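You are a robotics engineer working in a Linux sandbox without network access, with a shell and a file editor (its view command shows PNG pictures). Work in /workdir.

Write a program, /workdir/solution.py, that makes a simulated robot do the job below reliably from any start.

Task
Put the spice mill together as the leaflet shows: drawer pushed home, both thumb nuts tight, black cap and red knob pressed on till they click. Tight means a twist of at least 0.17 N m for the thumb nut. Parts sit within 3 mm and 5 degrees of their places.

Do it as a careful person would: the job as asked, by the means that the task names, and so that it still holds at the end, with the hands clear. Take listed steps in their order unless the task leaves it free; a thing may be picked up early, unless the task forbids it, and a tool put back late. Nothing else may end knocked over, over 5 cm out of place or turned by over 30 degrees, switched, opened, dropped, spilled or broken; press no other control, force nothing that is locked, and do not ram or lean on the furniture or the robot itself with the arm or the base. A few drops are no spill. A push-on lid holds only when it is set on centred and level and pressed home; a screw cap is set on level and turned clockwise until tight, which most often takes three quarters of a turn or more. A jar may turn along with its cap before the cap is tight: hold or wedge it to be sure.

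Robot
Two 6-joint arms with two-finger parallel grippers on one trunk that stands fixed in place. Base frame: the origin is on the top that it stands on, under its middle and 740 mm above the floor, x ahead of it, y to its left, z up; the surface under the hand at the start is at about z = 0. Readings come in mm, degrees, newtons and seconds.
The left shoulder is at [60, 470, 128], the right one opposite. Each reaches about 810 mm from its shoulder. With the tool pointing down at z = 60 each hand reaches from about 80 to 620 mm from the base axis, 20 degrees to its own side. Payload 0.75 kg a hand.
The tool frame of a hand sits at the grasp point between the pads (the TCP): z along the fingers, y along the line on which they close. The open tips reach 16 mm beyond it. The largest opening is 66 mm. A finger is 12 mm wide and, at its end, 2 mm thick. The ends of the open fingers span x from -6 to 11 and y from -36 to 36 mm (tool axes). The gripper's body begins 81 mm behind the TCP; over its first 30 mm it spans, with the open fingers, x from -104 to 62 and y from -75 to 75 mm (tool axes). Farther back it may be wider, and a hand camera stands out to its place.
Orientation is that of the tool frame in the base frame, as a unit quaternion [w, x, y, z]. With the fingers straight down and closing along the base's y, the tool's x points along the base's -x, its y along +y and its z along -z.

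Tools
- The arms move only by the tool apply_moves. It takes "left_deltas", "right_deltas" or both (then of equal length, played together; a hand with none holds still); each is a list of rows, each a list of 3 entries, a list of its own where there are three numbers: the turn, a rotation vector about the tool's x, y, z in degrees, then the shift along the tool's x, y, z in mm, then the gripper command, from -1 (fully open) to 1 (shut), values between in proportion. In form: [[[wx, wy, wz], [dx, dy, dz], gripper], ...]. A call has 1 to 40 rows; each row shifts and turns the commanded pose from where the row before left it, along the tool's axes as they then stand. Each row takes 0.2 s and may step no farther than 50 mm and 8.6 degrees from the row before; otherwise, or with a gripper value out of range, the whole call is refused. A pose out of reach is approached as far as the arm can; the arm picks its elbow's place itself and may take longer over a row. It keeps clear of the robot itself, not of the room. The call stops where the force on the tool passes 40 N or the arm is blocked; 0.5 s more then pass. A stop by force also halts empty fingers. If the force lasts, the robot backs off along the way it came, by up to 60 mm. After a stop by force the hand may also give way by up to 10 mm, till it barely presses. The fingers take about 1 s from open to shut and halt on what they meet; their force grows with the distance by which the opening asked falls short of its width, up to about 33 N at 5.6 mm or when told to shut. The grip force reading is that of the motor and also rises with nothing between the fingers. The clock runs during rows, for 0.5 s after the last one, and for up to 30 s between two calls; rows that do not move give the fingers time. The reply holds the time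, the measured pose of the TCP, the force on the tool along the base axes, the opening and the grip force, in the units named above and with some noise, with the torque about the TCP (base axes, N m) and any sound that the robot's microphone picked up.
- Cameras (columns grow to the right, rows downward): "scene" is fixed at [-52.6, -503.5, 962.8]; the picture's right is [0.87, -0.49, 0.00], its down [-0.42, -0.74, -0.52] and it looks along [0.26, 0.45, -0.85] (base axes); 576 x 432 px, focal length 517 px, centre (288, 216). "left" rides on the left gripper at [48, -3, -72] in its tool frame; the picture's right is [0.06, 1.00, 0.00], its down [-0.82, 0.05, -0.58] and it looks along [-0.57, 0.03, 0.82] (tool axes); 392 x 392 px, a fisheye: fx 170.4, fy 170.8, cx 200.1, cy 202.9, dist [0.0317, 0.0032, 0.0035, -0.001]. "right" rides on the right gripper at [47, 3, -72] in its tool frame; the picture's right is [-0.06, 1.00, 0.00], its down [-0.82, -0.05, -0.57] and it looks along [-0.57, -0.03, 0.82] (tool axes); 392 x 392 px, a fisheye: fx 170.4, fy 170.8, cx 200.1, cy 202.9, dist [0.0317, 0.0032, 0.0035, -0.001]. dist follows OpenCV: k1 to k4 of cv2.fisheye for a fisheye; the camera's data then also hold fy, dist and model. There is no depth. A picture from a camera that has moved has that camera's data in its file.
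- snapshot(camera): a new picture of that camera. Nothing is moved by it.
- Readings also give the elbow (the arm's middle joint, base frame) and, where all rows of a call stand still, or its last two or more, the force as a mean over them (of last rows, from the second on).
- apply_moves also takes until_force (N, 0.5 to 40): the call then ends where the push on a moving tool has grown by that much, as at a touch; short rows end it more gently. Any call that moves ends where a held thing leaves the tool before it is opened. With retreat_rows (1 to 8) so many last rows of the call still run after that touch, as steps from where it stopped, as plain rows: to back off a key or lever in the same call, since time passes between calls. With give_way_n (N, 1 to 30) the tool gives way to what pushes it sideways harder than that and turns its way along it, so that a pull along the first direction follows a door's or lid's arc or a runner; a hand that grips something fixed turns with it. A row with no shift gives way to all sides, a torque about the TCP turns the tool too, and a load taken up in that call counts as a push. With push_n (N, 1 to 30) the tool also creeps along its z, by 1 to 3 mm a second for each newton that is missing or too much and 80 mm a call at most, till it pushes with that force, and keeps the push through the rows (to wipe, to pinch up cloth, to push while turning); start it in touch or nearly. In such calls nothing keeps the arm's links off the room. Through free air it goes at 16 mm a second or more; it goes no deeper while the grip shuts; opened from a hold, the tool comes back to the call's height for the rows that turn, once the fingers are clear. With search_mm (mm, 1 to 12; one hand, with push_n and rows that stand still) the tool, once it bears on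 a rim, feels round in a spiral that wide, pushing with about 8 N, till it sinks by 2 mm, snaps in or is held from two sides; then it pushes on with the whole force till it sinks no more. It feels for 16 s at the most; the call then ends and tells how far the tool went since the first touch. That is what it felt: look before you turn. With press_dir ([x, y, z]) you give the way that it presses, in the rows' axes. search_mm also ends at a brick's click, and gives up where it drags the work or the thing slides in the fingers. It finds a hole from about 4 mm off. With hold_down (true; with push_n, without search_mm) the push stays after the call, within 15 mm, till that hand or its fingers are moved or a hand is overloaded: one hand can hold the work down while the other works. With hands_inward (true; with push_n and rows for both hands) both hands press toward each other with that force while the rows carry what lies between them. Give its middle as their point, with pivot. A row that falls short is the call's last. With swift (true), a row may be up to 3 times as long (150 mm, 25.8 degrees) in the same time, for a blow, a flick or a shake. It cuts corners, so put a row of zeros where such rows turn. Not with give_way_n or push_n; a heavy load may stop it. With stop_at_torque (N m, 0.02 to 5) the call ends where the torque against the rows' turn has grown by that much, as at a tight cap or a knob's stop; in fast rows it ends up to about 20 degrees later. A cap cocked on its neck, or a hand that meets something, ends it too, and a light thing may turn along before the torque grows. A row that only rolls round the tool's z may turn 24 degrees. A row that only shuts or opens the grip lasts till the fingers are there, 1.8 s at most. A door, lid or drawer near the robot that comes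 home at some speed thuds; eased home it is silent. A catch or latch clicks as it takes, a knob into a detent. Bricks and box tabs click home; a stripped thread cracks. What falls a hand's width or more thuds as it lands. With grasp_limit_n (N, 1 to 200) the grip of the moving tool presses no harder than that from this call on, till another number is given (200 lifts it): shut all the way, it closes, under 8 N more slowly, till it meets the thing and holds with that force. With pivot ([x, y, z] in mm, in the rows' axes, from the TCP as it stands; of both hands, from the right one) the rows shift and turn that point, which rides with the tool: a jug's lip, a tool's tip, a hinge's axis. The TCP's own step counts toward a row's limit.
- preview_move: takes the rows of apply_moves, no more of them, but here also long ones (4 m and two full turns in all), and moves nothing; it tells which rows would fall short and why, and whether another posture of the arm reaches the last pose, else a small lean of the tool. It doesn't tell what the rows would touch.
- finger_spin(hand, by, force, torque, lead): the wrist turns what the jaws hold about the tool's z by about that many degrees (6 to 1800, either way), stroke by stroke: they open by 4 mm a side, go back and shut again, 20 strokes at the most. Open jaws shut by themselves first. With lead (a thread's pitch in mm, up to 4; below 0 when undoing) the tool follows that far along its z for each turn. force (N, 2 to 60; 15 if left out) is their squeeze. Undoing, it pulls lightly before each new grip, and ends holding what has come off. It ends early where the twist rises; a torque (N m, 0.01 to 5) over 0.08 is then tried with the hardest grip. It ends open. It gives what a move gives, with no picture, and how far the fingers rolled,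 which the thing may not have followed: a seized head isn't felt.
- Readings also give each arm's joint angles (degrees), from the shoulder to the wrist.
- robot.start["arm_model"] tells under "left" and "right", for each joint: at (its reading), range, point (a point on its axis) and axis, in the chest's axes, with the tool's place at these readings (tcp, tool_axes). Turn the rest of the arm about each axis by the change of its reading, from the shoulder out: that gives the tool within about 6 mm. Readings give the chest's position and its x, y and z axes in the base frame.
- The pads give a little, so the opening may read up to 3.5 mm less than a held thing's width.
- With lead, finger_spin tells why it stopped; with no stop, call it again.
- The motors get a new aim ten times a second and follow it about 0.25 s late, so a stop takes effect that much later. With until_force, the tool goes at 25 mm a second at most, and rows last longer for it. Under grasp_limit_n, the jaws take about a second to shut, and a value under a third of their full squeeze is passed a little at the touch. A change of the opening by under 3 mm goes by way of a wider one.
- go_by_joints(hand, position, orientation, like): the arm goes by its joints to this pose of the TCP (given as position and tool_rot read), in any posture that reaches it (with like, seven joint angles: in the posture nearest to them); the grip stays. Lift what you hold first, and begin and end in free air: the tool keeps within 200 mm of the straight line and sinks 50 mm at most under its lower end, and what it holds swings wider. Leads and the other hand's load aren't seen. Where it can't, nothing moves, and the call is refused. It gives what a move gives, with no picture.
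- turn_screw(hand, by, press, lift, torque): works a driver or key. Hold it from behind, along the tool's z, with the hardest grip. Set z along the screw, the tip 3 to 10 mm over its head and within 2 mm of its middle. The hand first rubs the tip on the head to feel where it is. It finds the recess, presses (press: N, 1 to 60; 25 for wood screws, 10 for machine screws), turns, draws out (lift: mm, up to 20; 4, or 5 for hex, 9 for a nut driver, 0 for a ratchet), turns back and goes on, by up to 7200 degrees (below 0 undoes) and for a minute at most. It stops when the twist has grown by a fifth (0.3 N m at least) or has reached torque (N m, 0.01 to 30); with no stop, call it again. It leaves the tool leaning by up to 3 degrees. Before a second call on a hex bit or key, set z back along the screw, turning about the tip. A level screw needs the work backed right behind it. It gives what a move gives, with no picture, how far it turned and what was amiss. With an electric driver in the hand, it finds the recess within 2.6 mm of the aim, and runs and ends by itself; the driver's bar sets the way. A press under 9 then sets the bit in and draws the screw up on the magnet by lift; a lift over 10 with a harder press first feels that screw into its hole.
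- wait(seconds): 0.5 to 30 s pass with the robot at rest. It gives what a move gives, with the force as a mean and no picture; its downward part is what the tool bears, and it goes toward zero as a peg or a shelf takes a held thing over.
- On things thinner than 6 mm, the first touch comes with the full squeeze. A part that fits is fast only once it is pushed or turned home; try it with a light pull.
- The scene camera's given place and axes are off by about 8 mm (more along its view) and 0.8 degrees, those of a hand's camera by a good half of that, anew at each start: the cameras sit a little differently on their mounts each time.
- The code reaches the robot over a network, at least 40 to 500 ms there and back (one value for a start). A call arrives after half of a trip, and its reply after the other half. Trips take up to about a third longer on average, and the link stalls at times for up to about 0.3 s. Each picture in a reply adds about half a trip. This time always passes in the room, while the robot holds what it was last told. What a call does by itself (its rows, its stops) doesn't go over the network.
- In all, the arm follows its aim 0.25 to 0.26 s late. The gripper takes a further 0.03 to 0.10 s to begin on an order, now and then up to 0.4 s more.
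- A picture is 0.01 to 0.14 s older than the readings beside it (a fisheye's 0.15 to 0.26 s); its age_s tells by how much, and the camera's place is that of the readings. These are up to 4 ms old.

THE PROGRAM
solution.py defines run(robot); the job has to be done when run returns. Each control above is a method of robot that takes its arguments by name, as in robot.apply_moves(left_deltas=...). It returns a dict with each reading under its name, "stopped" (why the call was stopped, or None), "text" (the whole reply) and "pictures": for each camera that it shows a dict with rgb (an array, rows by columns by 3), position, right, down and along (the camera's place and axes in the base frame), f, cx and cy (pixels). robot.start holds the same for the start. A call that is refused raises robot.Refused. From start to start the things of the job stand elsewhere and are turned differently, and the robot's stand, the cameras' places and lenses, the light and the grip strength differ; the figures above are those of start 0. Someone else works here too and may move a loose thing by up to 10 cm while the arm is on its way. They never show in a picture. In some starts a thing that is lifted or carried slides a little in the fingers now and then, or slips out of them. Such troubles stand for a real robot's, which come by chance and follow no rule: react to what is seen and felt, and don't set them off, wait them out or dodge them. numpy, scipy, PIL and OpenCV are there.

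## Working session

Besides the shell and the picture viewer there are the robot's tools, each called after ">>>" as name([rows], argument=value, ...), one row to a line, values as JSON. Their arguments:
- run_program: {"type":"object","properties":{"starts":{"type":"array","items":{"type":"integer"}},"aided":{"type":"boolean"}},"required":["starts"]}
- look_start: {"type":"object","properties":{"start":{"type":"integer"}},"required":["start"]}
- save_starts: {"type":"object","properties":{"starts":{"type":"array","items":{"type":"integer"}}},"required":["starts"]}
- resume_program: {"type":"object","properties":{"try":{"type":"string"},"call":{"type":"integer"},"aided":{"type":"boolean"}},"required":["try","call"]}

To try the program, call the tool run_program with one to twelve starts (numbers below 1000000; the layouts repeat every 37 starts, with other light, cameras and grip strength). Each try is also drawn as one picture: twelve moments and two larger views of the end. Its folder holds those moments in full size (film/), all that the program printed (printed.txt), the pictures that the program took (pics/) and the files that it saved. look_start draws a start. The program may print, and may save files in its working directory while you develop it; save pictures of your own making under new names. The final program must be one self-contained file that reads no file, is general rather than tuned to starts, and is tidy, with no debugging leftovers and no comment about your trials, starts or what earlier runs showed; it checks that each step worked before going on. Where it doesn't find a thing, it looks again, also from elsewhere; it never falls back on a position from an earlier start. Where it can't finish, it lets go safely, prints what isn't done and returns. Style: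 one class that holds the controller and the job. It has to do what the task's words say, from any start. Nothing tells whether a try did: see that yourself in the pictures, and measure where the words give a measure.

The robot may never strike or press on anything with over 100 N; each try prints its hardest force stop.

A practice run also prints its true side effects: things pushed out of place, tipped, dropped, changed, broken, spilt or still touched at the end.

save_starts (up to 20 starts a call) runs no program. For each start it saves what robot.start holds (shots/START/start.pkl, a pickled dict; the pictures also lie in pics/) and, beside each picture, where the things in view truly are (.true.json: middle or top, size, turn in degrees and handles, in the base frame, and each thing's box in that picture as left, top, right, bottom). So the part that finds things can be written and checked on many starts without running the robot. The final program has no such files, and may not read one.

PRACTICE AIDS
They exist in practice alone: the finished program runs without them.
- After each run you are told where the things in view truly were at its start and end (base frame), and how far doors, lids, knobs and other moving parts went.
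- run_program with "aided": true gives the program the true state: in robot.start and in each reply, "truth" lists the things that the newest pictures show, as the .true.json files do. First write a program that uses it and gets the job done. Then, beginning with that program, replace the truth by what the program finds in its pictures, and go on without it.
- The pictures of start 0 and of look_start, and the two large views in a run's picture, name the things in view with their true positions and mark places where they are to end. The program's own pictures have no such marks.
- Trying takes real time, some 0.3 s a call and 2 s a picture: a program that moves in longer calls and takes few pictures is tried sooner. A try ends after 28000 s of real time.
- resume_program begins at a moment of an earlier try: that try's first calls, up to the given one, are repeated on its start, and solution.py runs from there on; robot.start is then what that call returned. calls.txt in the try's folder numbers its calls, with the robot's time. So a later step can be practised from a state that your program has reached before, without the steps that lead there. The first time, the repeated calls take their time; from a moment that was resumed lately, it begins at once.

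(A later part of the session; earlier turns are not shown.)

```bash
cd /workdir && cat src/i_find.py
```

```text
    # ------------------------------------------------------------ finding the parts

    def floor_at(self, points):
        """The height of the table, a board or the mill's plate under the points."""
        floor = np.zeros(np.shape(points)[:-1])
        for name in ('works board', 'crank board', 'mill'):
            thing = self.fixtures[name]
            slab = thing.form.solids[0]
            flat = apply(inv(thing.place), np.multiply(points, (1, 1, 0)) + Z * 5)
            floor = np.where(depth_in(slab, flat) > 0, slab.high[2], floor)
        return floor

    def off_limits(self, points):
        """Which points lie in or behind the leaflet, or among the things of other work."""
        inside = apply(inv(self.fixtures['leaflet'].place), points)
        return ((inside[..., 1] > -10) & (np.abs(inside[..., 0]) < LEAFLET.high[0] + 10)
                | (points[..., 1] > self.fixtures['other work'].place[1, 3] + OTHER_WORK.low[1] - 5))

    def behind_mill(self, points, camera):
        mill = inv(self.fixtures['mill'].place)
        return hidden_by(MILL_BULK, apply(mill, points), (mill @ camera)[:3, 3])

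    def spots(self, views):
        """Points over the table round which the pictures' edges run in many directions."""
        points = GROUND + (self.floor_at(GROUND) + 12)[..., None] * Z
        total, weights = 0.0, 1e-9
        for view in views:
            strength = view.tensor[..., 2] / (view.tensor[..., 2] + 4.0) * view.free
            busy = cv2.GaussianBlur(strength, (0, 0), 3.5) - norm(edge_field(view, 3.5), axis=2)
            inside = apply(inv(view.camera), points).astype(np.float32)
            pixels, distance = project(view.lens, inside), norm(inside, axis=-1)
            weight = sample(view.free, pixels) * (200 / distance) ** 6 * (distance < 420)
            weight[weight > 0] *= ~self.behind_mill(points[weight > 0], view.camera)
            total, weights = total + sample(busy, pixels) * weight, weights + weight
        busy = cv2.GaussianBlur(total / weights, (0, 0), 1.2)
        busy[self.off_limits(points)] = 0
        for foot, radius in [((0, 0), 70)] + [(arm.shoulder[:2], 115) for arm in self.arms]:
            busy[norm(points[..., :2] - foot, axis=-1) < radius] = 0
        peaks = (busy == cv2.dilate(busy, np.ones((7, 7)))) & (busy > 0.25)
        bonus = np.minimum(0.6 * busy[peaks] - 0.33, 0)
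        return sorted(zip(points[peaks], bonus), key=lambda spot: -spot[1])

    def resting(self, form, point, rotation):
        """The shape with this rotation, set down with its middle over the point."""
        place = pose(point, rotation) @ shift(*-form.middle)
        return shift(z=self.floor_at(point) - apply(place, form.points)[:, 2].min()) @ place

    def stances(self, part, point, tilts):
        """The ways in which a part may stand or lie round a point."""
        step, period = 12 if part.form.reach > 45 else 18, part.period or 1
        return [self.resting(part.form, point, rot(Z * yaw) @ rot(Y * tilt) @ rot(Z * roll))
                for tilt in tilts for roll in range(0, period if tilt % 180 else 1, 90)
                for yaw in range(0, 360 if tilt % 180 else period, step)]

    def merit(self, views, part, score, place):
        """A fit's score, less what its colour and its whereabouts speak against it."""
        points = apply(place, part.form.points)
        height = (points[:, 2] - self.floor_at(points)).min()
        tone = np.median(self.tones(views, apply(place, part.form.core), 4), axis=0)
        slack = norm(views[-1].camera[:3, 3] - points[0]) / 30 + 9 * (part.holder is not None)
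        return (score - 0.015 * min(off_colour(part, tone), 25)
                + UPSIDE_DOWN_BONUS.get(part.name, 0) * (tilt_of(place) > 150 and score > 0.25)
                - 0.3 * self.off_limits(points).any() - 0.008 * max(abs(height) - slack, 0))

    def polish(self, views, part, place):
        """Fits a rough place of a part to pictures, each of which may be a little off."""
        form, count = part.form, len(views)
        place, _ = self.home_in(views, form, place, np.array([2, 2, 2, 8, 8, 6]), 1.6, 300)
        backs = [inv(view.camera) for view in views]

        def layout(x):
            slips = [(0, 0)] + list(x[6:].reshape(-1, 2))
            return [shift(*slip) @ back @ nudge(place, x[:6], form.middle)
                    for slip, back in zip(slips, backs)]

        items = [(view, form, self.covers(view.camera)) for view in views]
        x = fit_edges(items, layout, (4, 4, 2, 8, 8, 8) + (2, 2) * (count - 1),
                      (2.5, 2, 1.5, 1.2)).x
        score = np.mean([evidence(view, form, seen, covers)
                         for (view, _, covers), seen in zip(items, layout(x))])
        place = nudge(place, x[:6], form.middle)
        return self.merit(views, part, score, place), place

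    def is_taken(self, point, part):
        """Whether another part is known to have its middle at about this point."""
        return any(norm(apply(other.place, other.form.middle) - point) < 12
                   for other in self.parts if other is not part and other.place is not None)

    def unexplained(self, view, part):
        """A copy of a view in which the edges of the other known things are masked."""
        taken = np.zeros(view.free.shape, np.uint8)
        for thing in list(self.fixtures.values()) + self.parts:
            if thing is not part and thing.place is not None and thing.form is not OTHER_WORK:
                place = inv(view.camera) @ thing.place
                points, along = visible_edges(view, thing.form, place,
                                              self.covers(view.camera, [thing]))
                ends = points[:, None] + thing.form.spacing / 2 * along[:, None] * [[-1], [1]]
                cv2.polylines(taken, project(view.lens, apply(place, ends)).round().astype(np.int32),
                              False, 1, BAND)
        return Record(**{**vars(view), 'free': view.free * (taken == 0), 'fields': {}})

    def search(self, part, views, spots, tilts):
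        """Places near the spots that look like the part, the best first."""
        form, rough = part.form, []
        patch = np.stack(np.meshgrid(*[np.arange(-12, 13, 4)] * 2, [0]), -1).reshape(-1, 3)
        for spot, bonus in spots:
            near = self.nearest_views([view for view in views
                                       if not self.behind_mill([spot], view.camera)[0]], spot, 3)
            if (near and not self.is_taken(spot, part)
                    and off_colour(part, self.tones(near, spot + patch, 4)).min() < 4 + 5 * (form is SPINDLE)):
                found = self.scan(near[:2], form, self.stances(part, spot, tilts),
                                  *((form.reach // 4 * 4 - 4, 4) if form.reach > 40 else (21, 3)))
                rough += [(self.merit(near, part, score, place) + bonus - 0.05 * rank, bonus, place, near)
                          for rank, (score, place) in enumerate(found[:3])]
        rough.sort(key=lambda lead: -lead[0])
        leads = []
        for _, bonus, place, near in rough[:14]:
            merit, place = self.polish(near, part, place)
            middle = apply(place, form.middle)
            if merit + bonus > -0.05 and not self.is_taken(middle, part):
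                misses = sum(norm((middle - blank)[:2]) < 30 for blank in part.blanks)
                leads.append((merit + bonus - 0.1 * misses, middle, place))
        leads.sort(key=lambda lead: -lead[0])
        return [place for k, (_, middle, place) in enumerate(leads)
                if all(norm(middle - other[1]) > 25 for other in leads[:k])]

    def peer(self, point, distance, besides=None):
        """A view of a point from a hand that hovers over it; besides is a view to differ from."""
        tools = np.array([pose(point, hand_rotation(yaw, lean)) @ shift(z=-distance - more)
                          for more in (0, 35, 80) for lean in (0, 25) for yaw in range(0, 360, 30)])
        options = []
        for arm in self.free_arms():
            costs = self.posture_costs(arm, tools, tools @ shift(z=-15), 66, room=15)
            for tool, cost in zip(tools, costs):
                eye = (tool @ arm.mount)[:3, 3]
                if np.isfinite(cost):
                    cost += 30 * self.behind_mill([point], tool @ arm.mount)[0]
                    cost += norm(eye - point) / 40 + norm(self.joints_for(arm, tool) - arm.q) / 150
                    if besides is not None:
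                        cost += 9 * (arm is not besides.arm) - norm(eye - besides.camera[:3, 3]) / 35
                    options.append((cost, arm, tool))
        if not options:
            raise Trouble('no hand can look there')
        _, arm, tool = min(options, key=lambda option: option[0])
        self.take_turn(arm)
        self.set_opening(arm, 66)
        self.travel(arm, tool)
        return self.look(arm)

    def recognise(self, part, views, lead, reach):
        """How the part lies near a lead, judged from close views; with the merit."""
        form, point = part.form, apply(lead, part.form.middle)
        fits = [self.polish(views, part, lead)]
        for tilt in range(0, 181, 30):
            if tilt == 0 or part.lost or not part.period or max(fit[0] for fit in fits) < 0.2:
                found = self.scan(views, form, self.stances(part, point, [tilt]), reach, 3)
                fits += [self.polish(views, part, place) for _, place in found[:2]]
        for flip in part.flips + part.flips[:-1]:
            fits.append(self.polish(views, part, max(fits, key=lambda fit: fit[0])[1] @ flip))
        merit, place = max(fits, key=lambda fit: fit[0])
        if (form is SPACER or form is BRIDGE) and tilt_of(place) > 90:
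            place = place @ turn(180 * X, form.middle)
        return merit, place

    def confirm(self, part, lead):
        """Looks at a lead from two sides; if the part is there, notes how it lies."""
        part.place, form = lead, part.form
        above = apply(lead, form.points)[:, 2].max() - apply(lead, form.middle)[2]
        views = [self.peer(apply(lead, form.middle), above + 58)]
        merit, place = self.recognise(part, views, lead, 18)
        self.note('first', merit, part, place)
        if merit > 0.06:
            views.append(self.peer(apply(place, form.middle), above + 30, views[0]))
            merit, place = self.recognise(part, views, place, 6)
            self.note('second', merit, part, place)
        found = (merit > (0.1 if form is SPINDLE else 0.17)
                 and not self.is_taken(apply(place, form.middle), part))
        if found and form is SPINDLE and part.holder is not None and tilt_of(place) < 10:
            upright = self.fixtures['works board'].place @ part.holder
            if norm(apply(upright, part.grip) - apply(place, part.grip)) < 20:
                place = upright
        part.place, part.lost = place if found else None, not found
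        part.blanks = [] if found else part.blanks + [apply(lead, form.middle)]
        return found

    def leads_in(self, views, part, most, tilts=(0, 90, 180)):
        """Places that look like the part: first those that other things do not explain."""
        spots = self.spots(views)
        yield from self.search(part, [self.unexplained(view, part) for view in views], spots, tilts)[:most]
        yield from self.search(part, views, spots, tilts)[:most - 1]

    def locate(self, part, leads):
        """Finds the part: at one of the leads, else round about, else anywhere on the table."""
        if any(self.confirm(part, lead) for lead in leads[:3]):
            return
        if leads:
            point = apply(leads[0], part.form.middle) * (1, 1, 0)
            views = [self.peer(point, 170)]
            views.append(self.peer(point, 170, views[0]))
            if any(self.confirm(part, lead) for lead in self.leads_in(views, part, 2)):
                return
        height = 200 + 30 * self.part(SPINDLE).seated
        views = [view for arm in self.free_arms() for view in self.look_around(arm, height)]
        if not any(self.confirm(part, lead) for lead in self.leads_in(views, part, 3)):
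            raise Trouble('the %s is nowhere to be seen' % part.name)

    def look_for(self, part):
        """Finds a part that has been let go or moved, beginning where it was last."""
        leads = []
        if part.place is not None:
            leads = [self.resting(part.form, apply(part.place, part.form.middle), part.place[:3, :3])]
        self.locate(part, leads)

    def find_parts(self):
        """Picks the parts out of the survey, the large ones first, and looks at each closely."""
        spots, leads = self.spots(self.views), []
        for part in sorted(self.parts, key=lambda part: (part.holder is None, -part.form.reach)):
            if part.holder is None:
                found = self.search(part, self.views, spots, (0,) if part.period else (0, 80))
            else:
                found = [self.fixtures['works board'].place @ part.holder]
            part.place = found[0] if found else None
            leads.append((part, found))
        leads.sort(key=lambda entry: -entry[1][0][1, 3] if entry[1] else np.inf)
        for part, found in leads:
            self.locate(part, found)

    def find_mill(self):
        """Finds the mill again after it has been moved."""
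        mill = self.fixtures['mill']
        arm = max(self.free_arms(), key=lambda arm: arm.side * mill.place[1, 3])
        views = self.nearest_views(self.look_around(arm, 240), apply(mill.place, 40 * Z), 4)
        start = self.level(mill.place)
        start[2, 3] = 0
        places = [start @ turn(Z * yaw) for yaw in range(-32, 33, 8)]
        found = [self.home_in(views, MILL, place, np.array([3, 3, 0, 0, 0, 3]), 2.0, 200)
                 for _, place in self.scan(views, MILL, places, 115, 5)[:4]]
        self.move_mill(max(found, key=lambda entry: entry[1])[0])
        self.fit_mill(self.peer(apply(mill.place, 155 * Z), 75), 8)
        self.mill_lost = False
```

```bash
cd /workdir && cat src/j_plan.py src/k_pick.py
```

```text
    # ------------------------------------------------------------ choosing a grasp

    def posture_costs(self, arm, tools, backs, width, but=(), room=0.2):
        """How awkward and how tight each pose of the tool is, with the way back from it."""
        costs, rows, joints = np.full(len(tools), np.inf), [], []
        for row in np.flatnonzero(tools[:, 2, 2] < -0.6):
            near = self.joints_for(arm, tools[row], 3.0)
            far = None if near is None else self.joints_for(arm, backs[row], 3.0)
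            if far is not None and np.abs(far - near).max() < 60:
                rows.append(row)
                joints.append([near, (2 * near + far) / 3, far])
        if rows:
            q = np.array(joints)
            gaps = self.clearance(arm, q.reshape(-1, 6), width, but).reshape(-1, 3).min(1)
            awkward = (np.maximum(q[..., 2] - 135, 0) / 12 + np.maximum(q[..., 4] - 108, 0) / 8
                       + np.maximum(25 - q[..., 4], 0) / 8 + np.maximum(48 - q[..., 2], 0) / 10
                       + np.maximum(np.abs(q[..., 5]) - 140, 0) / 20) ** 2
            tight = 0.5 * np.maximum(3.5 - gaps, 0) ** 2 + 0.05 * np.maximum(12 - gaps, 0)
            costs[rows] = np.where(gaps > room, awkward.max(1) + tight, np.inf)
        lean = np.degrees(np.arccos(np.clip(-tools[:, 2, 2], -1, 1)))
        return (costs + (lean / 25) ** 2 + arm.reluctance
                + self.whim * self.random.random(len(costs)))

    def grasps(self, part, place, leans):
        """Poses of the tool in the part's frame, raised where the tips would touch the floor."""
        yaws = range(part.grip_yaw, part.grip_yaw + 360, part.grip_step)
        tools = np.array([place @ pose(part.grip, hand_rotation(yaw, lean)) @ shift(-PAD_X, 0, -PAD_Z)
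                          for lean in leans for yaw in yaws])
        half = opening_for(part) / 2
        tips = apply(tools, [(x, y, TIP) for x in (-1.1, 8.5)
                             for y in (-half - 6, -half, half, half + 6)])
        tools[:, 2, 3] += np.clip(2 - (tips[..., 2] - self.floor_at(tips)).min(1), 0, 5.5).round()
        return inv(place) @ tools

    def pick_costs(self, arm, part, place, grasps):
        tools = place @ grasps
        kept, part.place = part.place, place
        costs = self.posture_costs(arm, tools, tools @ shift(z=-APPROACH), opening_for(part))
        part.place = kept
        end_on = (part.form is SPINDLE) * np.clip(grasps[:, 2, 0] - 0.1, 0, 0.3)
        return costs + (tools[:, 2, 1] / 0.25) ** 2 + 20 * end_on

    def put_costs(self, arm, part, goals, entries, grasps, room=0.2):
        """For each goal of the part and each grasp; entries are where the part comes from."""
        tools, backs = ((np.array(a)[:, None] @ grasps).reshape(-1, 4, 4) for a in (goals, entries))
        _, first, index = np.unique(np.round(tools.reshape(-1, 16) + 0.00123, 2), axis=0,
                                    return_index=True, return_inverse=True)
        costs = self.posture_costs(arm, tools[first], backs[first], part.width + 7, [part], room)
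        return costs[index].reshape(len(goals), -1)

    def seat_goals(self, part):
        """The ways that the part may sit on the mill, and where each one is entered."""
        mill = self.fixtures['mill'].place
        if part.form is DRAWER:
            return ([mill @ part.seat @ shift(y=-DRAWER_LEFT_OUT)],
                    [mill @ part.seat @ shift(0, -DRAWER_ENTRY, 6)])
        goals = [mill @ part.seat @ turn(Z * yaw) for yaw in range(0, 360, part.period or 15)]
        return goals, [goal @ shift(z=part.stops[0] + 20) for goal in goals]

    def best_move(self, part, goals, entries, later=None):
        """The cheapest arm, grasp and goal for taking the part to one of the goals;
        for goals on the table, later is what each one costs afterwards."""
        best, leans = Record(cost=np.inf), STEEP_LEANS if tilt_of(part.place) > 35 else LEANS
        grasps = self.grasps(part, part.place, leans)
        if later is not None:
            grasps = np.vstack([grasps, self.grasps(part, goals[0], leans)])
        for arm in self.arms:
            picks = self.pick_costs(arm, part, part.place, grasps)
            rows = np.flatnonzero(picks < picks.min() + 12)
            if len(rows):
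                costs = self.put_costs(arm, part, goals, entries, grasps[rows]) + picks[rows]
                if later is not None:
                    costs = costs + later[:, None]
                goal, grasp = np.unravel_index(costs.argmin(), costs.shape)
                if costs.min() < best.cost:
                    best = Record(cost=costs.min(), arm=arm, grasp=grasps[rows[grasp]],
                                  goal=goals[goal], final=False)
        return best

    def free_places(self, part, rotations, most):
        """Places on the table or the crank board where the part, so turned, has room."""
        form, mill = part.form, self.fixtures['mill'].place
        spots = GROUND[30:135:11, 70:305:11].reshape(-1, 3)
        spots = spots[(self.floor_at(spots) < 11) & ~self.off_limits(spots + 30 * X)]
        if part.form is not DRAWER and not self.part(DRAWER).seated:
            spots = spots[norm(spots - apply(mill, -150 * Y), axis=1) > 70 + form.reach]
        things = [thing for thing in list(self.fixtures.values()) + self.parts
                  if thing is not part and thing.place is not None]
        taken = cKDTree(np.vstack([apply(thing.place, thing.form.points) for thing in things])[:, :2])
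        outline = np.stack(np.meshgrid(*np.linspace(form.low, form.high, 5).T), -1).reshape(-1, 3)
        floors = self.floor_at(spots)[:, None] * Z
        places = np.vstack([pose(spots + floors) @ self.resting(form, 0 * Z, rotation)
                            for rotation in rotations])
        room = taken.query(apply(places, outline)[..., :2], distance_upper_bound=30)[0].min(1)
        worth = np.minimum(room, 30) + self.random.uniform(0, 12, len(room))
        return [places[k] for k in np.argsort(-worth) if room[k] > 12][:most]

    def relay_move(self, part):
        """The best move to a free place from which the part can be taken to its seat."""
        period = part.period or 30
        places = self.free_places(part, [rot(Z * yaw) for yaw in range(0, period, 30)],
                                  200 if period == 360 else 25)
        if not places:
            return Record(cost=np.inf)
        later, grasps = np.full(len(places), np.inf), self.grasps(part, places[0], LEANS)
        for arm in self.arms:
            seats = self.put_costs(arm, part, *self.seat_goals(part), grasps).min(0)
            rows = np.argsort(seats)[:min(40, np.isfinite(seats).sum())]
            if len(rows):
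                later = np.minimum(later, [
                    (self.pick_costs(arm, part, place, grasps[rows]) + seats[rows]).min()
                    for place in places])
        rows = np.argsort(later)[:100 if period == 360 else 12]
        goals = [places[row] @ turn(Z * yaw) for row in rows for yaw in range(0, 360, period)]
        move = self.best_move(part, goals, shift(z=40) @ np.array(goals),
                              2 * np.repeat(later[rows], 360 // period))
        move.cost = move.cost / 2 + 3
        return move

    def aside_move(self, arm, part, grasp):
        """The best move to a free place with this grasp, leaving the part as upright as can be.

        A part that will not stand is laid down with its top toward the shoulder.
        """
        repose = SPINDLE_LYING if part.form is SPINDLE else 0
        rotations = [hand_rotation(yaw, lean) @ grasp[:3, :3].T
                     for yaw in range(0, 360, 30) for lean in range(-50, 51, 5)]
        least = min(abs(tilt_of(rotation) - repose) for rotation in rotations)
        goals = np.array(self.free_places(
            part, [r for r in rotations if abs(tilt_of(r) - repose) < least + 11], 700))
        if not len(goals):
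            return Record(cost=np.inf)
        tilts = np.array([tilt_of(goal) for goal in goals])
        outward = (goals[:, :2, 2] * unit(goals[:, :2, 3] - arm.shoulder[:2])).sum(1)
        costs = (self.put_costs(arm, part, goals, shift(z=40) @ goals, grasp[None])[:, 0]
                 + np.abs(tilts - repose) / 4 + 5 * (tilts > 25) * (1 + outward))
        return Record(cost=costs.min(), arm=arm, grasp=grasp, goal=goals[costs.argmin()], final=False)

    def tumble_move(self, part):
        """A move that leaves a part more upright, or better placed, than it lies."""
        moves = [Record(cost=np.inf)]
        for slant in range(45, -1, -9):
            lean = tilt_of(part.place) - slant
            grasps = self.grasps(part, part.place, (lean, -lean))
            for arm in self.arms:
                picks = self.pick_costs(arm, part, part.place, grasps)
                for row in np.argsort(picks)[:min(2, np.isfinite(picks).sum())]:
                    moves.append(self.aside_move(arm, part, grasps[row]))
                    moves[-1].cost += picks[row]
            if sum(move.cost < 60 for move in moves) > 2:
                break
        return min(moves, key=lambda move: move.cost)

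    def plan(self, part):
        """The part's next move: to its seat, or to a place from which that goes better."""
        move = self.best_move(part, *self.seat_goals(part))
        move.final = True
        if move.cost > 4.5 + self.whim and part.form is not SPINDLE:
            move = min(move, self.relay_move(part), key=lambda move: move.cost)
        if np.isinf(move.cost):
            move = self.tumble_move(part)
        if np.isinf(move.cost):
            raise Trouble('no hand gets a hold of the %s' % part.name)
        self.note('plan', (move.cost, move.arm.name, move.final, np.degrees(np.arcsin(-move.grasp[2, 0]))))
        return move

    def share_out_nuts(self):
        """Gives each thumb nut the stud that it gets to best."""
        nuts = [part for part in self.parts if part.form is NUT]
        costs = []
        for _ in range(2):
            nuts[0].seat, nuts[1].seat = nuts[1].seat, nuts[0].seat
            costs.append(sum(min(self.best_move(nut, *self.seat_goals(nut)).cost, 8) for nut in nuts))
        if costs[0] < costs[1]:
            nuts[0].seat, nuts[1].seat = nuts[1].seat, nuts[0].seat

    # ------------------------------------------------------------ measuring close up

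    def level(self, place):
        """The place with its tilt taken out."""
        return pose(place[:3, 3], rot(swing(place[:3, 2], Z)) @ place[:3, :3])

    def refit(self, part, views, spread, tilt):
        """Fits a part that lies on the table to pictures; says how well it fits."""
        form, place = part.form, part.place
        if spread > 2:
            sigma = np.array([spread, spread, 1.5, tilt, tilt, 4 * (part.period > 0)])
            place, _ = self.home_in(views, form, place, sigma, 1.0 + spread / 3)
        backs = [inv(view.camera) for view in views]
        start = np.r_[apply(place, form.middle) - apply(part.place, form.middle),
                      rotvec(place @ inv(part.place))]
        found = fit_edges([(view, form, self.covers(view.camera)) for view in views],
                          lambda x: [back @ nudge(part.place, x, form.middle) for back in backs],
                          (3 * spread, 3 * spread, 1.5, tilt, tilt, 10), (3, 2, 1.5, 1.2, 1.2), start)
        part.place = nudge(part.place, found.x, form.middle)
        return found.score

    def fit_held(self, view, part, slack):
        """Measures how the part lies in the fingers, and looks wider where it has slid.

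        It slides up or down rather than across, so the fit is made in a frame that hangs plumb.
        """
        down = -self.tool_at(view.arm)[2, :3]
        plumb = turn(-Y * heading(down[[2, 0]]))
        seen, held = Record(**{**vars(view), 'camera': plumb @ view.arm.mount}), plumb @ part.held
        back = inv(seen.camera)

        def fit(slack, place):
            across = slack if part.form.reach > 40 else 0.4 + 0.2 * slack
            sigma = np.array([across, 0.5, slack, 1.0, 1.5 * slack, 1.5])
            if slack > 1:
                place, _ = self.home_in([seen], part.form, place, 0.7 * sigma, 2.5)
            start = np.r_[apply(place, part.grip) - apply(held, part.grip), rotvec(place @ inv(held))]
            found = fit_edges([(view, part.form, ())], lambda x: [back @ nudge(held, x, part.grip)],
                              sigma, (3, 2, 1.5, 1.2, 1.2), start)
            return found.score, inv(plumb) @ nudge(held, found.x, part.grip)

        score, part.held = fit(slack, held)
        if score < 0.7 * part.usual_fit:
            wide, place = max((fit(5, nudge(held, (0, 0, 0, 0, pitch, 0), part.grip))
                               for pitch in (0, -12, 12, -24, 24)), key=lambda entry: entry[0])
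            self.note('wide', (score, wide, part.usual_fit))
            if wide > score + 0.06:
                score, part.held = wide, place
        return score

    def fit_slide(self, view, spindle):
        """Measures only how far the held spindle has slid; its burr is lost against the ring."""
        item, seen = (view, SPINDLE_HEAD, ()), inv(view.arm.mount) @ spindle.held
        found = max((fit_edges([item], lambda x: [seen @ shift(z=x[0])], [4], (2, 1.5, 1.2), [start])
                     for start in (0, 4, -4, -8, -12)),
                    key=lambda fit: fit.score - 0.008 * abs(fit.x[0]))
        spindle.held = spindle.held @ shift(z=found.x[0])
        return found.score

    def move_mill(self, place):
        self.fixtures['mill'].place = place
        for part in self.parts:
            if part.seated:
                part.place = place @ part.sits

    def assembly(self, view, place, bare=False):
        """The edges that a view shows of the mill at a place and, unless bare, of what is on it."""
        things = [(MILL, pose())] + [(part.form, part.sits) for part in self.parts if part.seated]
        covers = [(form, inv(view.camera) @ place @ sits) for form, sits in things]
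        held, points, tangents = view.arm.holding, [], []
        if held is not None:
            covers.append((held.form, inv(view.arm.mount) @ held.held))
        for k, (form, sits) in enumerate(things[:1] if bare else things):
            found = visible_edges(view, form, covers[k][1], covers[:k] + covers[k + 1:])
            points.append(apply(sits, found[0]))
            tangents.append(found[1] @ sits[:3, :3].T)
        return wire(points, tangents, 100 * Z)

    def fit_mill(self, view, slack):
        """Measures where the mill lies as seen from this hand."""
        place, back = self.fixtures['mill'].place, inv(view.camera)

        def fit(form, guess, spread):
            start = np.r_[apply(guess, form.middle) - apply(place, form.middle),
                          rotvec(guess @ inv(place))]
            found = fit_edges([(view, form, ())], lambda x: [back @ nudge(place, x, form.middle)],
                              spread * np.array([2, 2, 2, .5, .5, .7]), (4, 3, 2, 1.5, 1.2), start)
            return found.score, nudge(place, found.x, form.middle)

        edges = self.assembly(view, place)
        fits = [fit(edges, place, slack)]
        for spread in (3, 5, 8, 8, 12):
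            if max(score for score, _ in fits) < 0.24 or spread <= max(slack, 3):
                guess, _ = self.home_in([view], edges, place,
                                        spread * np.array([1, 1, .6, .15, .15, .25]), 1 + spread / 3)
                fits.append(fit(edges, guess, spread))
        score, guess = max(fits, key=lambda entry: entry[0])
        if norm(apply(guess, edges.middle) - apply(place, edges.middle)) > 2:
            score, guess = fit(self.assembly(view, guess), guess, max(slack, 5))
        if score < 0.17 and fit(self.assembly(view, guess, True), guess, max(slack, 5))[0] < 0.16:
            self.mill_lost = True
            raise Trouble('the mill is not where it was')
        self.move_mill(guess)
        return score

    # ------------------------------------------------------------ picking up

    def check_on(self, arm, part, spread):
        """Measures a part that the hand is closing in on."""
        before = part.place
        tilt = 3.0 if tilt_of(before) > 6 else 0.2 if part.holder is not None else 1.0
        score = self.refit(part, [self.look(arm)], spread, tilt)
        part.usual_fit = score
        self.note('check', score, part)
        if score < (0.04 if part.form is SPINDLE else 0.12):
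            part.place, part.lost = before, True
            raise Trouble('the %s is no longer there' % part.name)

    def pick(self, arm, part, grasp):
        self.take_turn(arm)
        self.set_opening(arm, opening_for(part))
        self.travel(arm, part.place @ grasp @ shift(z=-APPROACH))
        self.check_on(arm, part, 5)
        for _ in range(3):
            tool = part.place @ grasp
            self.reach(arm, tool @ shift(z=-18), tool[:3, 2], 1.2)
            self.check_on(arm, part, 3)
            if norm((inv(self.tool_at(arm)) @ part.place @ grasp)[:2, 3]) < 1.3:
                break
        self.close_in(arm, part.place @ grasp)
        self.check_on(arm, part, 2)
        held = inv(self.tool_at(arm)) @ part.place
        self.set_opening(arm, 0, grasp_limit_n=200)
        self.note('shut', arm.width, part)
        if abs(arm.width - part.width) > 4:
            part.lost = True
            raise Trouble('the fingers missed the %s' % part.name)
        held[1, 3] -= apply(held, part.grip)[1]
        part.held, part.place, arm.holding = held, None, part
        self.lift(arm, 30 if part.holder is None else 45)
        if part.form is not SPINDLE:
            score = self.fit_held(self.look(arm), part, 2.0)
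            self.note('held', score, part)

    def release(self, arm, part):
        self.relax(arm)
        self.set_opening(arm, part.width + 9)
        part.place, part.holder, arm.holding = self.tool_at(arm) @ part.held, None, None

    def set_down(self, arm, part, goal):
        self.travel(arm, shift(z=40) @ goal @ inv(part.held))
        self.fit_held(self.look(arm), part, 2.0)
        self.reach(arm, shift(z=14) @ goal @ inv(part.held), -Z, 2.0)
        self.go_on(arm, shift(z=-3) @ goal @ inv(part.held))
        self.release(arm, part)
        part.lost = True
        self.lift(arm, 40)

    def fetch(self, part):
        """Gets the part into a hand that can put it on the mill; gives that arm and the goal."""
        for _ in range(7):
            if not any(arm.holding is part for arm in self.arms):
                if part.lost:
                    self.look_for(part)
                part.move = self.plan(part)
                self.pick(part.move.arm, part, part.move.grasp)
            arm = part.move.arm
            if not part.move.final:
                self.set_down(arm, part, part.move.goal)
                continue
            goals, entries = self.seat_goals(part)
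            costs = self.put_costs(arm, part, goals, entries, inv(part.held)[None], -2)
            if np.isfinite(costs.min()):
                return arm, inv(self.fixtures['mill'].place) @ goals[costs.argmin()]
            self.put_aside()
        raise Trouble('the %s does not come to lie well' % part.name)
```

```bash
cd /workdir && cat src/g_move.py src/f_parts.py
```

```text
# ---------------------------------------------------------------- the controller

TAKE_UP = np.array([0.8, 1.2, 0.9, 0.7, 0.7, 0.6])
RUN_UP = 14.0
GROUND_STEP = 3.0
GROUND = np.stack(np.meshgrid(np.arange(40, 620, GROUND_STEP), np.arange(-560, 570, GROUND_STEP),
                              [0.0], indexing='ij'), -1)[:, :, 0]
APPROACH = 45.0
LEANS = (0, 10, 20, 30, 40, -10, -20, -30)
STEEP_LEANS = LEANS + (45, 50, -40, -45, -50)
DRAWER_ENTRY, DRAWER_LEFT_OUT = 94.5, 49.0
DOWN_AND_IN = np.array([0, 0.6, -0.8])
NUT_GAP, STROKE = 32.0, 120.0
ATTEMPTS = 8
BAND = 6
PARK = (290, 480, 270, 0, 0)
SURVEY = ((310, 430, 0, 0), (440, 420, 0, 0), (430, 260, -15, 5), (310, 250, -20, 0),
          (190, 270, -70, 0), (210, 80, -75, 10), (400, 110, 0, 10), (340, 130, -45, 30))


class Trouble(Exception):
    """A step did not work out; its message says why."""


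class MillAssembler:
    """Drives both arms, keeps track of the things on the table and builds the mill."""

    def __init__(self, robot):
        self.robot = robot
        self.clicked = self.mill_lost = False
        self.whim = 0.0
        self.arms = [self.new_arm('left', 1), self.new_arm('right', -1)]
        self.fixtures = {'unsurveyed': Record(form=UNSURVEYED, place=pose())}
        self.parts = part_list()
        self.views = []
        self.random = np.random.default_rng(0)

    def new_arm(self, name, side):
        start = self.robot.start
        arm = Record(name=name, side=side, shoulder=np.array([60.0, 470.0 * side, 128.0]),
                     mirror=np.array([-side, 1, 1, -side, 1, -side]), offsets=np.zeros(6),
                     base=pose(), grip=-1.0, holding=None, sense=np.ones(6), reluctance=0.0)
        self.read(arm, start)
        arm.aim = arm.q + self.sag(arm, arm.q)
        picture = start['pictures'][name]
        axes = Rotation.from_matrix(np.array([picture[k] for k in ('right', 'down', 'along')]).T)
        arm.mount = (inv(arm_chain(arm.shoulder, arm.q)[2])
                     @ pose(picture['position'], axes.as_matrix()))
        return arm

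    def part(self, form):
        return next(part for part in self.parts if part.form is form)

    def free_arms(self):
        return [arm for arm in self.arms if arm.holding is None]

    # ------------------------------------------------------------ readings and kinematics

    def read(self, arm, reply):
        arm.q = np.delete(reply[arm.name + '_joint angles'], 2) * arm.mirror
        w, x, y, z = reply[arm.name + '_tool_rot']
        tool = pose(reply[arm.name + '_position'], Rotation.from_quat([x, y, z, w]).as_matrix())
        q = solve_arm(arm.shoulder, tool)
        if q is not None and np.abs(q - arm.q).max() < 1:
            arm.q = (arm.q + q) / 2
        arm.width = reply[arm.name + '_width']
        arm.force = np.array(reply[arm.name + '_wrist_force'])
        arm.torque = np.array(reply[arm.name + '_wrist_torque'])
        self.clicked |= any(word in str(reply.get('heard')) for word in ('snap', 'click'))
        part = arm.holding
        if part is not None and arm.grip == 1 and arm.width < max(part.width - 8, 2):
            part.place, part.lost, part.holder = self.tool_at(arm) @ part.held, True, None
            arm.aim, arm.holding = arm.q, None
            raise Trouble('the %s slipped out of the fingers' % part.name)

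    @staticmethod
    def sag(arm, q):
        """How far the joints' aims lie from the joints when they bear the arm's weight."""
        elbow, wrist, tool = arm_chain(np.zeros(3), q)
        elbow, wrist, tip = (np.hypot(p[..., 0], p[..., 1]) for p in (elbow, wrist, tool[..., 3]))
        weight = 0.6 * wrist + 0.4 * tip
        return np.stack([0 * tip, 0.2 - 0.003 * weight, -0.15 - 0.0009 * (weight - elbow), 0 * tip,
                         -0.002 * (tip - wrist), 0 * tip], -1)

    @staticmethod
    def friction(sag):
        """How far an aim has to lead a joint before it slides; that grows with its load."""
        return np.array([0.16, 0.2, 0.12, 0.18, 0.2, 0.08]) + np.abs(sag) * (0, 0.5, 0.65, 0, 0, 0)

    @staticmethod
    def tool_at(arm, q=None):
        """Where the tool truly is, as far as the calibration knows."""
        return arm.base @ arm_chain(arm.shoulder, (arm.q if q is None else q) + arm.offsets)[2]

    @staticmethod
    def joints_for(arm, tool, spare=0.0):
        """Joint readings that put the tool there, or None; spare keeps off the limits."""
        q = solve_arm(arm.shoulder, inv(arm.base) @ tool)
        if q is None:
            return None
        q = q - arm.offsets
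        return q if np.all((q > JOINT_LOW + spare) & (q < JOINT_HIGH - spare)) else None

    # ------------------------------------------------------------ keeping clear

    def obstacles(self, arm, but=()):
        things = list(self.fixtures.values()) + self.parts
        found = [(thing.form, thing.place) for thing in things
                 if thing.place is not None and not any(thing is other for other in but)]
        return found + [(POLE, pose()), (ARM_BASE, shift(*arm.shoulder[:2]))]

    def clearance(self, arm, q, width, but=(), load=None):
        """For each row of joints, the least gap between the arm with its load and the room."""
        elbow, wrist, tool = arm_chain(arm.shoulder, q + arm.offsets)
        balls = hand_balls(width)
        if load is not None:
            balls = np.vstack([balls, np.c_[load, np.zeros(len(load))]])
        forearm = np.stack([wrist + (elbow - wrist) * k for k in (0.2, 0.4, 0.6)], 1)
        centres = apply(arm.base, np.concatenate([apply(tool, balls[:, :3]), forearm], 1))
        radii = np.r_[balls[:, 3], 40, 40, 40]
        gaps = np.minimum(centres[..., 2] - radii, 40)
        for form, place in self.obstacles(arm, but):
            near = norm(centres - apply(place, form.middle), axis=-1) - radii < form.reach + 40
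            if near.any():
                gap = -depth_in_shape(form, apply(inv(place), centres[near]))
                gaps[near] = np.minimum(gaps[near], gap - radii[np.nonzero(near)[1]])
        return gaps.min(1)

    def route(self, arm, goal):
        """Joint waypoints to the goal that keep well clear of everything, or None."""
        part = arm.holding
        load = None if part is None else apply(part.held, part.form.points[::4])
        ends = np.array([arm.q, goal])
        end_tips = self.tool_at(arm, ends)[:, :3, 3]
        end_gaps = self.clearance(arm, ends, arm.width, [part], load)

        def clear(way, room):
            path = self.in_steps(way, 2.0)
            tips = self.tool_at(arm, path)[:, None, :3, 3]
            away = norm((tips - end_tips) * (1, 1, 0.2), axis=2)
            need = end_gaps - 33 / room + room / 110 * away
            gaps = self.clearance(arm, path, arm.width, [part], load)
            return np.all(gaps >= np.minimum(need.min(1), room))

        for room in (22, 9):
            if clear(ends, room):
                return [goal]
            outs, ins = ([way for way in self.ways_out(arm, q) if clear(way, room)] for q in ends)
            ways = [out + back[::-1] for out in outs for back in ins]
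            ways.sort(key=lambda way: norm(np.diff(way, axis=0)[:, :3], axis=1).sum())
            for way in ways[:250] + ways[250::1 + len(ways) // 250]:
                if clear(way, room):
                    return way[1:]
        return None

    def ways_out(self, arm, q):
        """Ways up and aside from a posture, as joint waypoints."""
        tool = self.tool_at(arm, q)
        out = (tool[:3, 3] - arm.shoulder) * (1, 1, 0)
        inward = 360 * unit(out) - out
        offsets = [pull * inward + rise * Z for pull in (0, 0.4, 0.9) for rise in (40, 90, 150, 220)]
        offsets += [rot(Z * yaw) @ way for yaw in range(0, 360, 45)
                    for way in ((70, 0, 5), (70, 0, 60), (110, 0, 170))]
        yield [q]
        for offset in offsets:
            way = [self.joints_for(arm, shift(*offset * k) @ tool) for k in (0.25, 0.6, 1)]
            if not any(point is None for point in way):
                yield [q] + way
        for first in (q, self.joints_for(arm, tool @ shift(z=-35))):
            for lift in (10, 20, 35) if first is not None else ():
                yield [q, first, first - lift * np.eye(6)[1]]

    @staticmethod
    def in_steps(way, most):
        legs = [np.linspace(a, b, 2 + int(np.abs(b - a).max() / most))[1:]
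                for a, b in zip(way, way[1:])]
        return np.vstack([way[0]] + legs)

    # ------------------------------------------------------------ moving

    def send(self, arm, steps, **options):
        """Plays steps of the commanded pose; a number among them sets the fingers' opening."""
        rows = []
        for step in steps:
            if np.isscalar(step):
                arm.grip, step = float(np.clip(1 - step / 33, -1, 1)), pose()
            rows.append([rotvec(step).tolist(), step[:3, 3].tolist(), arm.grip])
        for first in range(0, len(rows), 40):
            reply = self.robot.apply_moves(**{arm.name + '_deltas': rows[first:first + 40]},
                                           **options)
            self.read(arm, reply)
            if reply['stopped']:
                break
        return reply

    def steps_along(self, arm, way, stride):
        """Steps that take the joints along these waypoints, aiming ahead of their friction."""
        path = self.in_steps(way, 1.0)
        sags = self.sag(arm, path)
        lag, aims = arm.aim - path[0] - sags[0], [arm.aim]
        for q, move, sag in zip(path[1:], np.diff(path, axis=0), sags[1:]):
            taken_up = np.sign(move) * np.maximum(self.friction(sag), np.sign(move) * lag)
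            lag = lag + (taken_up - lag) * np.minimum(1, np.abs(move) / 0.08)
            aims.append(q + sag + lag)
        aims = self.in_steps(aims, 0.5)
        poses = arm_chain(arm.shoulder, aims)[2]
        steps = inv(poses[:-1]) @ poses[1:]
        cost = np.cumsum(np.r_[0, np.maximum(norm(steps[:, :3, 3], axis=1) / stride,
                                             norm(rotvec(steps), axis=1) / 8.0) + 1e-9])
        marks = np.linspace(0, cost[-1], int(np.ceil(cost[-1])) + 1)
        poses = arm_chain(arm.shoulder, np.array([np.interp(marks, cost, a) for a in aims.T]).T)[2]
        arm.aim = aims[-1]
        return list(inv(poses[:-1]) @ poses[1:])

    def follow(self, arm, way, stride, **options):
        """Goes along joint waypoints; a joint that slid then has its aim one friction ahead."""
        way = [arm.q] + list(way)
        path = self.in_steps(way, 1.0)
        reply = self.send(arm, self.steps_along(arm, way, stride) + [pose()], **options)
        sag, before = self.sag(arm, arm.q), path[max(0, len(path) - 8)]
        friction, sense = self.friction(sag), np.sign(path[-1] - before)
        lead = np.where((arm.q - before) * sense > 0.12, sense * friction,
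                        np.clip(arm.aim - arm.q - sag, -friction, friction))
        arm.aim = arm.q if reply['stopped'] else arm.q + sag + lead
        return reply

    def relax(self, arm):
        """Puts the aim where it just bears the arm's weight, so that nothing springs back."""
        arm.aim = arm.q + self.sag(arm, arm.q)
        tool = arm_chain(arm.shoulder, arm.aim)[2]
        x, y, z, w = Rotation.from_matrix(tool[:3, :3]).as_quat().tolist()
        with suppress(self.robot.Refused):
            self.read(arm, self.robot.go_by_joints(
                hand=arm.name, position=tool[:3, 3].tolist(), orientation=[w, x, y, z],
                like=np.insert(arm.aim * arm.mirror, 2, 0).tolist()))

    def travel(self, arm, tool):
        goal = self.joints_for(arm, tool)
        way = None if goal is None else self.route(arm, goal)
        if way is None:
            raise Trouble('no clear way for the %s hand' % arm.name)
        if self.follow(arm, way, 44 if arm.holding is None else 28)['stopped']:
            raise Trouble('the %s hand met something on its way' % arm.name)

    def line_to(self, arm, tool):
        here = self.tool_at(arm)
        count = 1 + int(norm((tool - here)[:3, 3]) / 8 + norm(rotvec(inv(here) @ tool)) / 4)
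        way = [self.joints_for(arm, between(here, tool, (k + 1) / count)) for k in range(count)]
        if any(q is None for q in way):
            raise Trouble('the %s hand cannot reach there' % arm.name)
        return way

    def glide(self, arm, tool, stride=20.0, **options):
        return self.follow(arm, self.line_to(arm, tool), stride, **options)

    def reach(self, arm, tool, onward, within=0.7, point=(0, 0, 10)):
        """Comes to a pose with every joint turning the way it will when the hand goes onward.

        That takes up the joints' friction and play alike each time.
        """
        way = self.line_to(arm, shift(*-RUN_UP * onward) @ tool)
        goal = self.line_to(arm, tool)[-1]
        run = goal - way[-1]
        arm.sense = np.where(np.abs(run) > 0.25, np.sign(run), arm.sense)
        way[-1] = goal - arm.sense * np.maximum(np.abs(run), TAKE_UP)
        for tries_left in (2, 1, 0):
            if self.follow(arm, way, 25)['stopped']:
                raise Trouble('the %s hand met something' % arm.name)
            way = way[-1:]
            if tries_left and np.any((goal - arm.q) * arm.sense < 0.25 * TAKE_UP):
                continue
            self.follow(arm, [0.45 * arm.q + 0.55 * goal], 8)
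            self.go_on(arm, tool, 8)
            miss = apply(self.tool_at(arm), point) - apply(tool, point)
            self.note('   reach', miss)
            if norm(miss - 0.7 * (miss @ onward) * onward) < within:
                break

    def go_on(self, arm, tool, stride=5.0, **options):
        """Goes on from where reach ended, without turning a joint back by a little."""
        way = np.array(self.line_to(arm, tool))
        back = (way[-1] - arm.q) * arm.sense
        held = (back < 0) & (back > -0.15)
        way[:, held] = arm.q[held]
        return self.follow(arm, way, stride, **options)

    def close_in(self, arm, tool):
        """Brings the open fingers the last bit of their way, and lets the arm rest there."""
        for _ in range(3):
            self.go_on(arm, tool)
            short = (inv(self.tool_at(arm)) @ tool)[:3, 3]
            self.note('close_in', short)
            if not 1.5 < short[2] < 8:
                break
        if short[2] > 3.5:
            raise Trouble('the fingers came down on something')
        self.relax(arm)

    def lift(self, arm, height=30):
        """Takes the hand straight up, else back along the fingers, else up from the shoulder."""
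        way, here = [arm.q - height / 6 * np.eye(6)[1]], self.tool_at(arm)
        for tool in (here @ shift(z=-height), shift(z=height) @ here):
            with suppress(Trouble):
                way = self.line_to(arm, tool)
        self.follow(arm, way, 10)

    def stand(self, arm, x, y, z, yaw, lean):
        """Goes to a pose that is given for the left hand, mirrored for the right one."""
        self.travel(arm, pose((x, y * arm.side, z), hand_rotation(yaw * arm.side, lean)))

    def park(self, arm):
        x, y, z = PARK[:3]
        if norm(self.tool_at(arm)[:3, 3] - (x, y * arm.side, z)) > 40:
            self.stand(arm, *PARK)

    def take_turn(self, arm):
        """Gets the other arm out of this one's way."""
        self.park(self.arms[arm is self.arms[0]])

    def set_opening(self, arm, width, **options):
        if abs(arm.grip - 1 + width / 33) > 0.01 or options:
            self.send(arm, [width], **options)

    def look(self, arm):
        """A view from the hand's camera, with the fingers masked."""
        view = prepare(self.robot.snapshot(camera=arm.name)['pictures'][arm.name])
        view.arm, view.q, view.width, view.sightings = arm, arm.q, arm.width, {}
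        view.camera = self.tool_at(arm) @ arm.mount
        mask_fingers(view, arm.mount, arm.width)
        return view


# ---------------------------------------------------------------- the things on the table

STUDS = (-42.0, 42.0)
CRANK_THROW = 70.0
DRAWER_NOSE, DRAWER_KNOB = np.array([0, 55.5, 0]), np.array([0, -55, 18.5])
SPINDLE_SQUARE, KNOB_SEAT = np.array([0, 0, 164.5]), np.array([CRANK_THROW, 0, 157])
LEAFLET_LEAN, SPINDLE_LYING = 27.0, 96.0
LOOK_ALIKES = {'drawer': ((Z, 9 * Y), (Y, 17.7 * Z)), 'ring burr': ((X, 11.4 * Z),),
               'hopper': ((X, 23 * Z),), 'thumb nut': ((X, 9.5 * Z),), 'black cap': ((X, 7 * Z),),
               'crank': ((X, 2 * Z), (Z, 35 * X)), 'red knob': ((X, 18 * Z),)}
UPSIDE_DOWN_BONUS = {'thumb nut': 0.11, 'black cap': 0.02}
HOLDERS = {'spindle': shift(70, 75, 6), 'bridge': shift(-43, 15, 25)}

MILL = shape([box((-70, 70), (-115, 60), (0, 12)), box((-52.2, 52.2), (-52.2, 52.2), (12, 80)),
              box((-36, 36), (-52.25, -52.2), (57, 72)),
              box((-25, 25), (-25, 25), (74, 80), cut=True), rod(18, 52, 74, cut=True),
              box((-29.7, 29.7), (-52.2, 44), (12, 52), cut=True, mouth=-Y),
              rod(8, 55, 64), rod(4.5, 57, 64, cut=True)]
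             + [rod(6, 80, 127.5, at=(x, 0)) for x in STUDS]
             + [rod(3, 127.5, 148, at=(x, 0)) for x in STUDS], 5.0, 45)
WORKS_BOARD = shape([box((-120, 120), (-115, 115), (0, 17))], 9.0, 8)
CRANK_BOARD = shape([box((-100, 100), (-80, 80), (0, 10))], 7.0, 8)
LEAFLET = shape([box((-210, 210), (0, 1), (0, 297))], 12.0, 4)

DRAWER = shape([box((-27.7, 27.7), (-33.2, 55.5), (0, 35.5)),
                box((-29.4, 29.4), (-37.7, -33.2), (0, 35.5)),
                box((-23.9, 23.9), (-33.2, 51.8), (3.7, 35.5), cut=True),
                lathe([(-55, 4.5), (-52.3, 7.4), (-37.7, 3.2)], at=(0, 18.5), axis=1)], 4.0, 45)
RING = shape([rod(16.7, 0, 8.7), box((-24, 24), (-24, 24), (8.7, 14)), rod(18.5, 14, 26),
              lathe([(0, 13), (26, 15)], cut=True)], 3.0)
SPINDLE = shape([rod(4, 0, 8.5), lathe([(8.5, 13), (21, 13), (36.6, 6)]), rod(4.1, 36.6, 95.3),
                 box((-3, 3), (-3, 3), (95.3, 110.6)), rod(2.6, 110.6, 121)], 2.5)
SPINDLE_HEAD = shape([rod(4.1, 80, 95.3)] + SPINDLE.solids[3:], 1.5)
HOPPER = shape([lathe([(0, 22.4), (10.5, 22.4), (27, 28.3), (45.5, 29)]),
                lathe([(0, 20.2), (10.5, 20.2), (27, 26.3), (45.5, 27.4)], cut=True)], 3.5, 60)
BRIDGE = shape([box((-54, 54), (-11, 11), (0, 8)), rod(4.4, 0, 8, cut=True)]
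               + [rod(3.4, 0, 8, at=(x, 0), cut=True) for x in STUDS], 3.0)
NUT = shape([rod(7, 0, 5), rod(12.4, 5, 14), rod(3, 0, 14, cut=True)], 2.0)
SPACER = shape([rod(9, 0, 17.5), rod(4.4, 0, 17.5, cut=True)], 2.0)
CRANK = shape([rod(11, 0, 14), box((0, 71), (-7.9, 7.9), (0, 4)), rod(7.9, 0, 4, at=(71, 0)),
               rod(3.8, 4, 19, at=(CRANK_THROW, 0)), rod(2.5, 19, 21, at=(CRANK_THROW, 0), edges=False),
               box((-3.1, 3.1), (-3.1, 3.1), (0, 14), cut=True)], 2.5)
KNOB = shape([lathe([(0, 9), (16, 9), (21, 12), (30.3, 12.6), (36, 8)]), rod(3.7, 0, 0.4)], 2.2)
CAP = shape([rod(8, 0, 14), lathe([(14, 6), (16, 1)], edges=False), rod(2.8, 0, 0.4)], 1.8)

MILL_BULK = shape([box((-54, 54), (-54, 54), (0, 82), edges=False),
                   box((-56, 56), (-28, 28), (82, 150), edges=False)], probes=8)
POLE = shape([rod(55, 0, 90, edges=False), rod(32, 90, 900, edges=False)])
ARM_BASE = shape([rod(105, 0, 25, edges=False), rod(75, 25, 170, edges=False)])
OTHER_WORK = shape([box((100, 900), (235, 700), (0, 130), edges=False)])
UNSURVEYED = shape([box((100, 900), (-900, 900), (0, 150), edges=False),
                    box((520, 900), (-900, 900), (0, 270), edges=False)])


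def part_list():
    """The parts in the leaflet's order.

    tone is the part's lightness, redness and yellowness against the table. seat is its place on
    the mill, and period the turn after which it fits again. It is held at grip, where it is width
    wide, with the hand turned by a multiple of grip_step from grip_yaw. stops are the heights
    over the seat at which it meets something, and rest that to which it sinks without force.
    """
    def part(name, form, tone, seat, period, grip, width, stops, rest=0, grip_yaw=0, grip_step=15):
        return Record(name=name, form=form, tone=tone, seat=shift(*seat), period=period,
                      grip=np.array(grip, float), width=width, stops=stops, rest=rest,
                      grip_yaw=grip_yaw, grip_step=grip_step, holder=HOLDERS.get(name),
                      flips=[turn(180 * axis, about) for axis, about in LOOK_ALIKES.get(name, ())],
                      place=None, held=None, move=None, blanks=[], lost=False, seated=False,
                      done=False)

    brass = (0.8, 0.09, 0.55)
    return [
        part('drawer', DRAWER, (0.88, 0.12, 0.24), (0, -19.5, 15), 360, (0, -14, 25), 55.4, (),
             grip_yaw=90, grip_step=360),
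        part('ring burr', RING, (0.72, 0.01, 0), (0, 0, 67), 90, (0, 0, 24), 37, (50, 14)),
        part('spindle', SPINDLE, (0.5, 0.09, 0.2), (0, 0, 56.5), 90, (0, 0, 88), 8.2, (35.5,)),
        part('hopper', HOPPER, (0.45, 0.27, 0.45), (0, 0, 81), 0, (0, 0, 38), 57.5, (97.5, 12)),
        part('bridge', BRIDGE, (0.47, 0.01, 0), (0, 0, 127.5), 180, (0, 0, 4), 22, (50, 20.5),
             grip_step=180),
        part('thumb nut', NUT, brass, (STUDS[0], 0, 135.5), 0, (0, 0, 9.5), 24.6, (12.5,), 5.5),
        part('thumb nut', NUT, brass, (STUDS[1], 0, 135.5), 0, (0, 0, 9.5), 24.6, (12.5,), 5.5),
        part('spacer', SPACER, (1.3, 0.01, 0), (0, 0, 135.5), 0, (0, 0, 11), 18, (42,)),
        part('crank', CRANK, (0.9, 0.01, 0), (0, 0, 153), 360, (0, 0, 11), 22, (24.5,)),
        part('red knob', KNOB, (0.67, 0.5, 0.18), KNOB_SEAT, 0, (0, 0, 26), 24.6, (17,), 3),
        part('black cap', CAP, (0.42, 0.01, 0), (0, 0, 167.5), 0, (0, 0, 9), 16, (10,), 3)]


def opening_for(part):
    return min(max(part.width + 15, 24), 66)


def way_out(part):
    """The direction in which a part comes off the mill."""
    return -Y if part.form is DRAWER else Z


def off_colour(part, tones):
    """How unlike the part's colour these tones are; about 1 is usual for the part itself."""
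    light, red, yellow = part.tone
    return ((np.log(tones[..., 0] / light) / 0.35) ** 2 + ((tones[..., 1] - red) / 0.08) ** 2
            + ((tones[..., 2] - yellow) / (0.07 + 0.35 * yellow)) ** 2)
```

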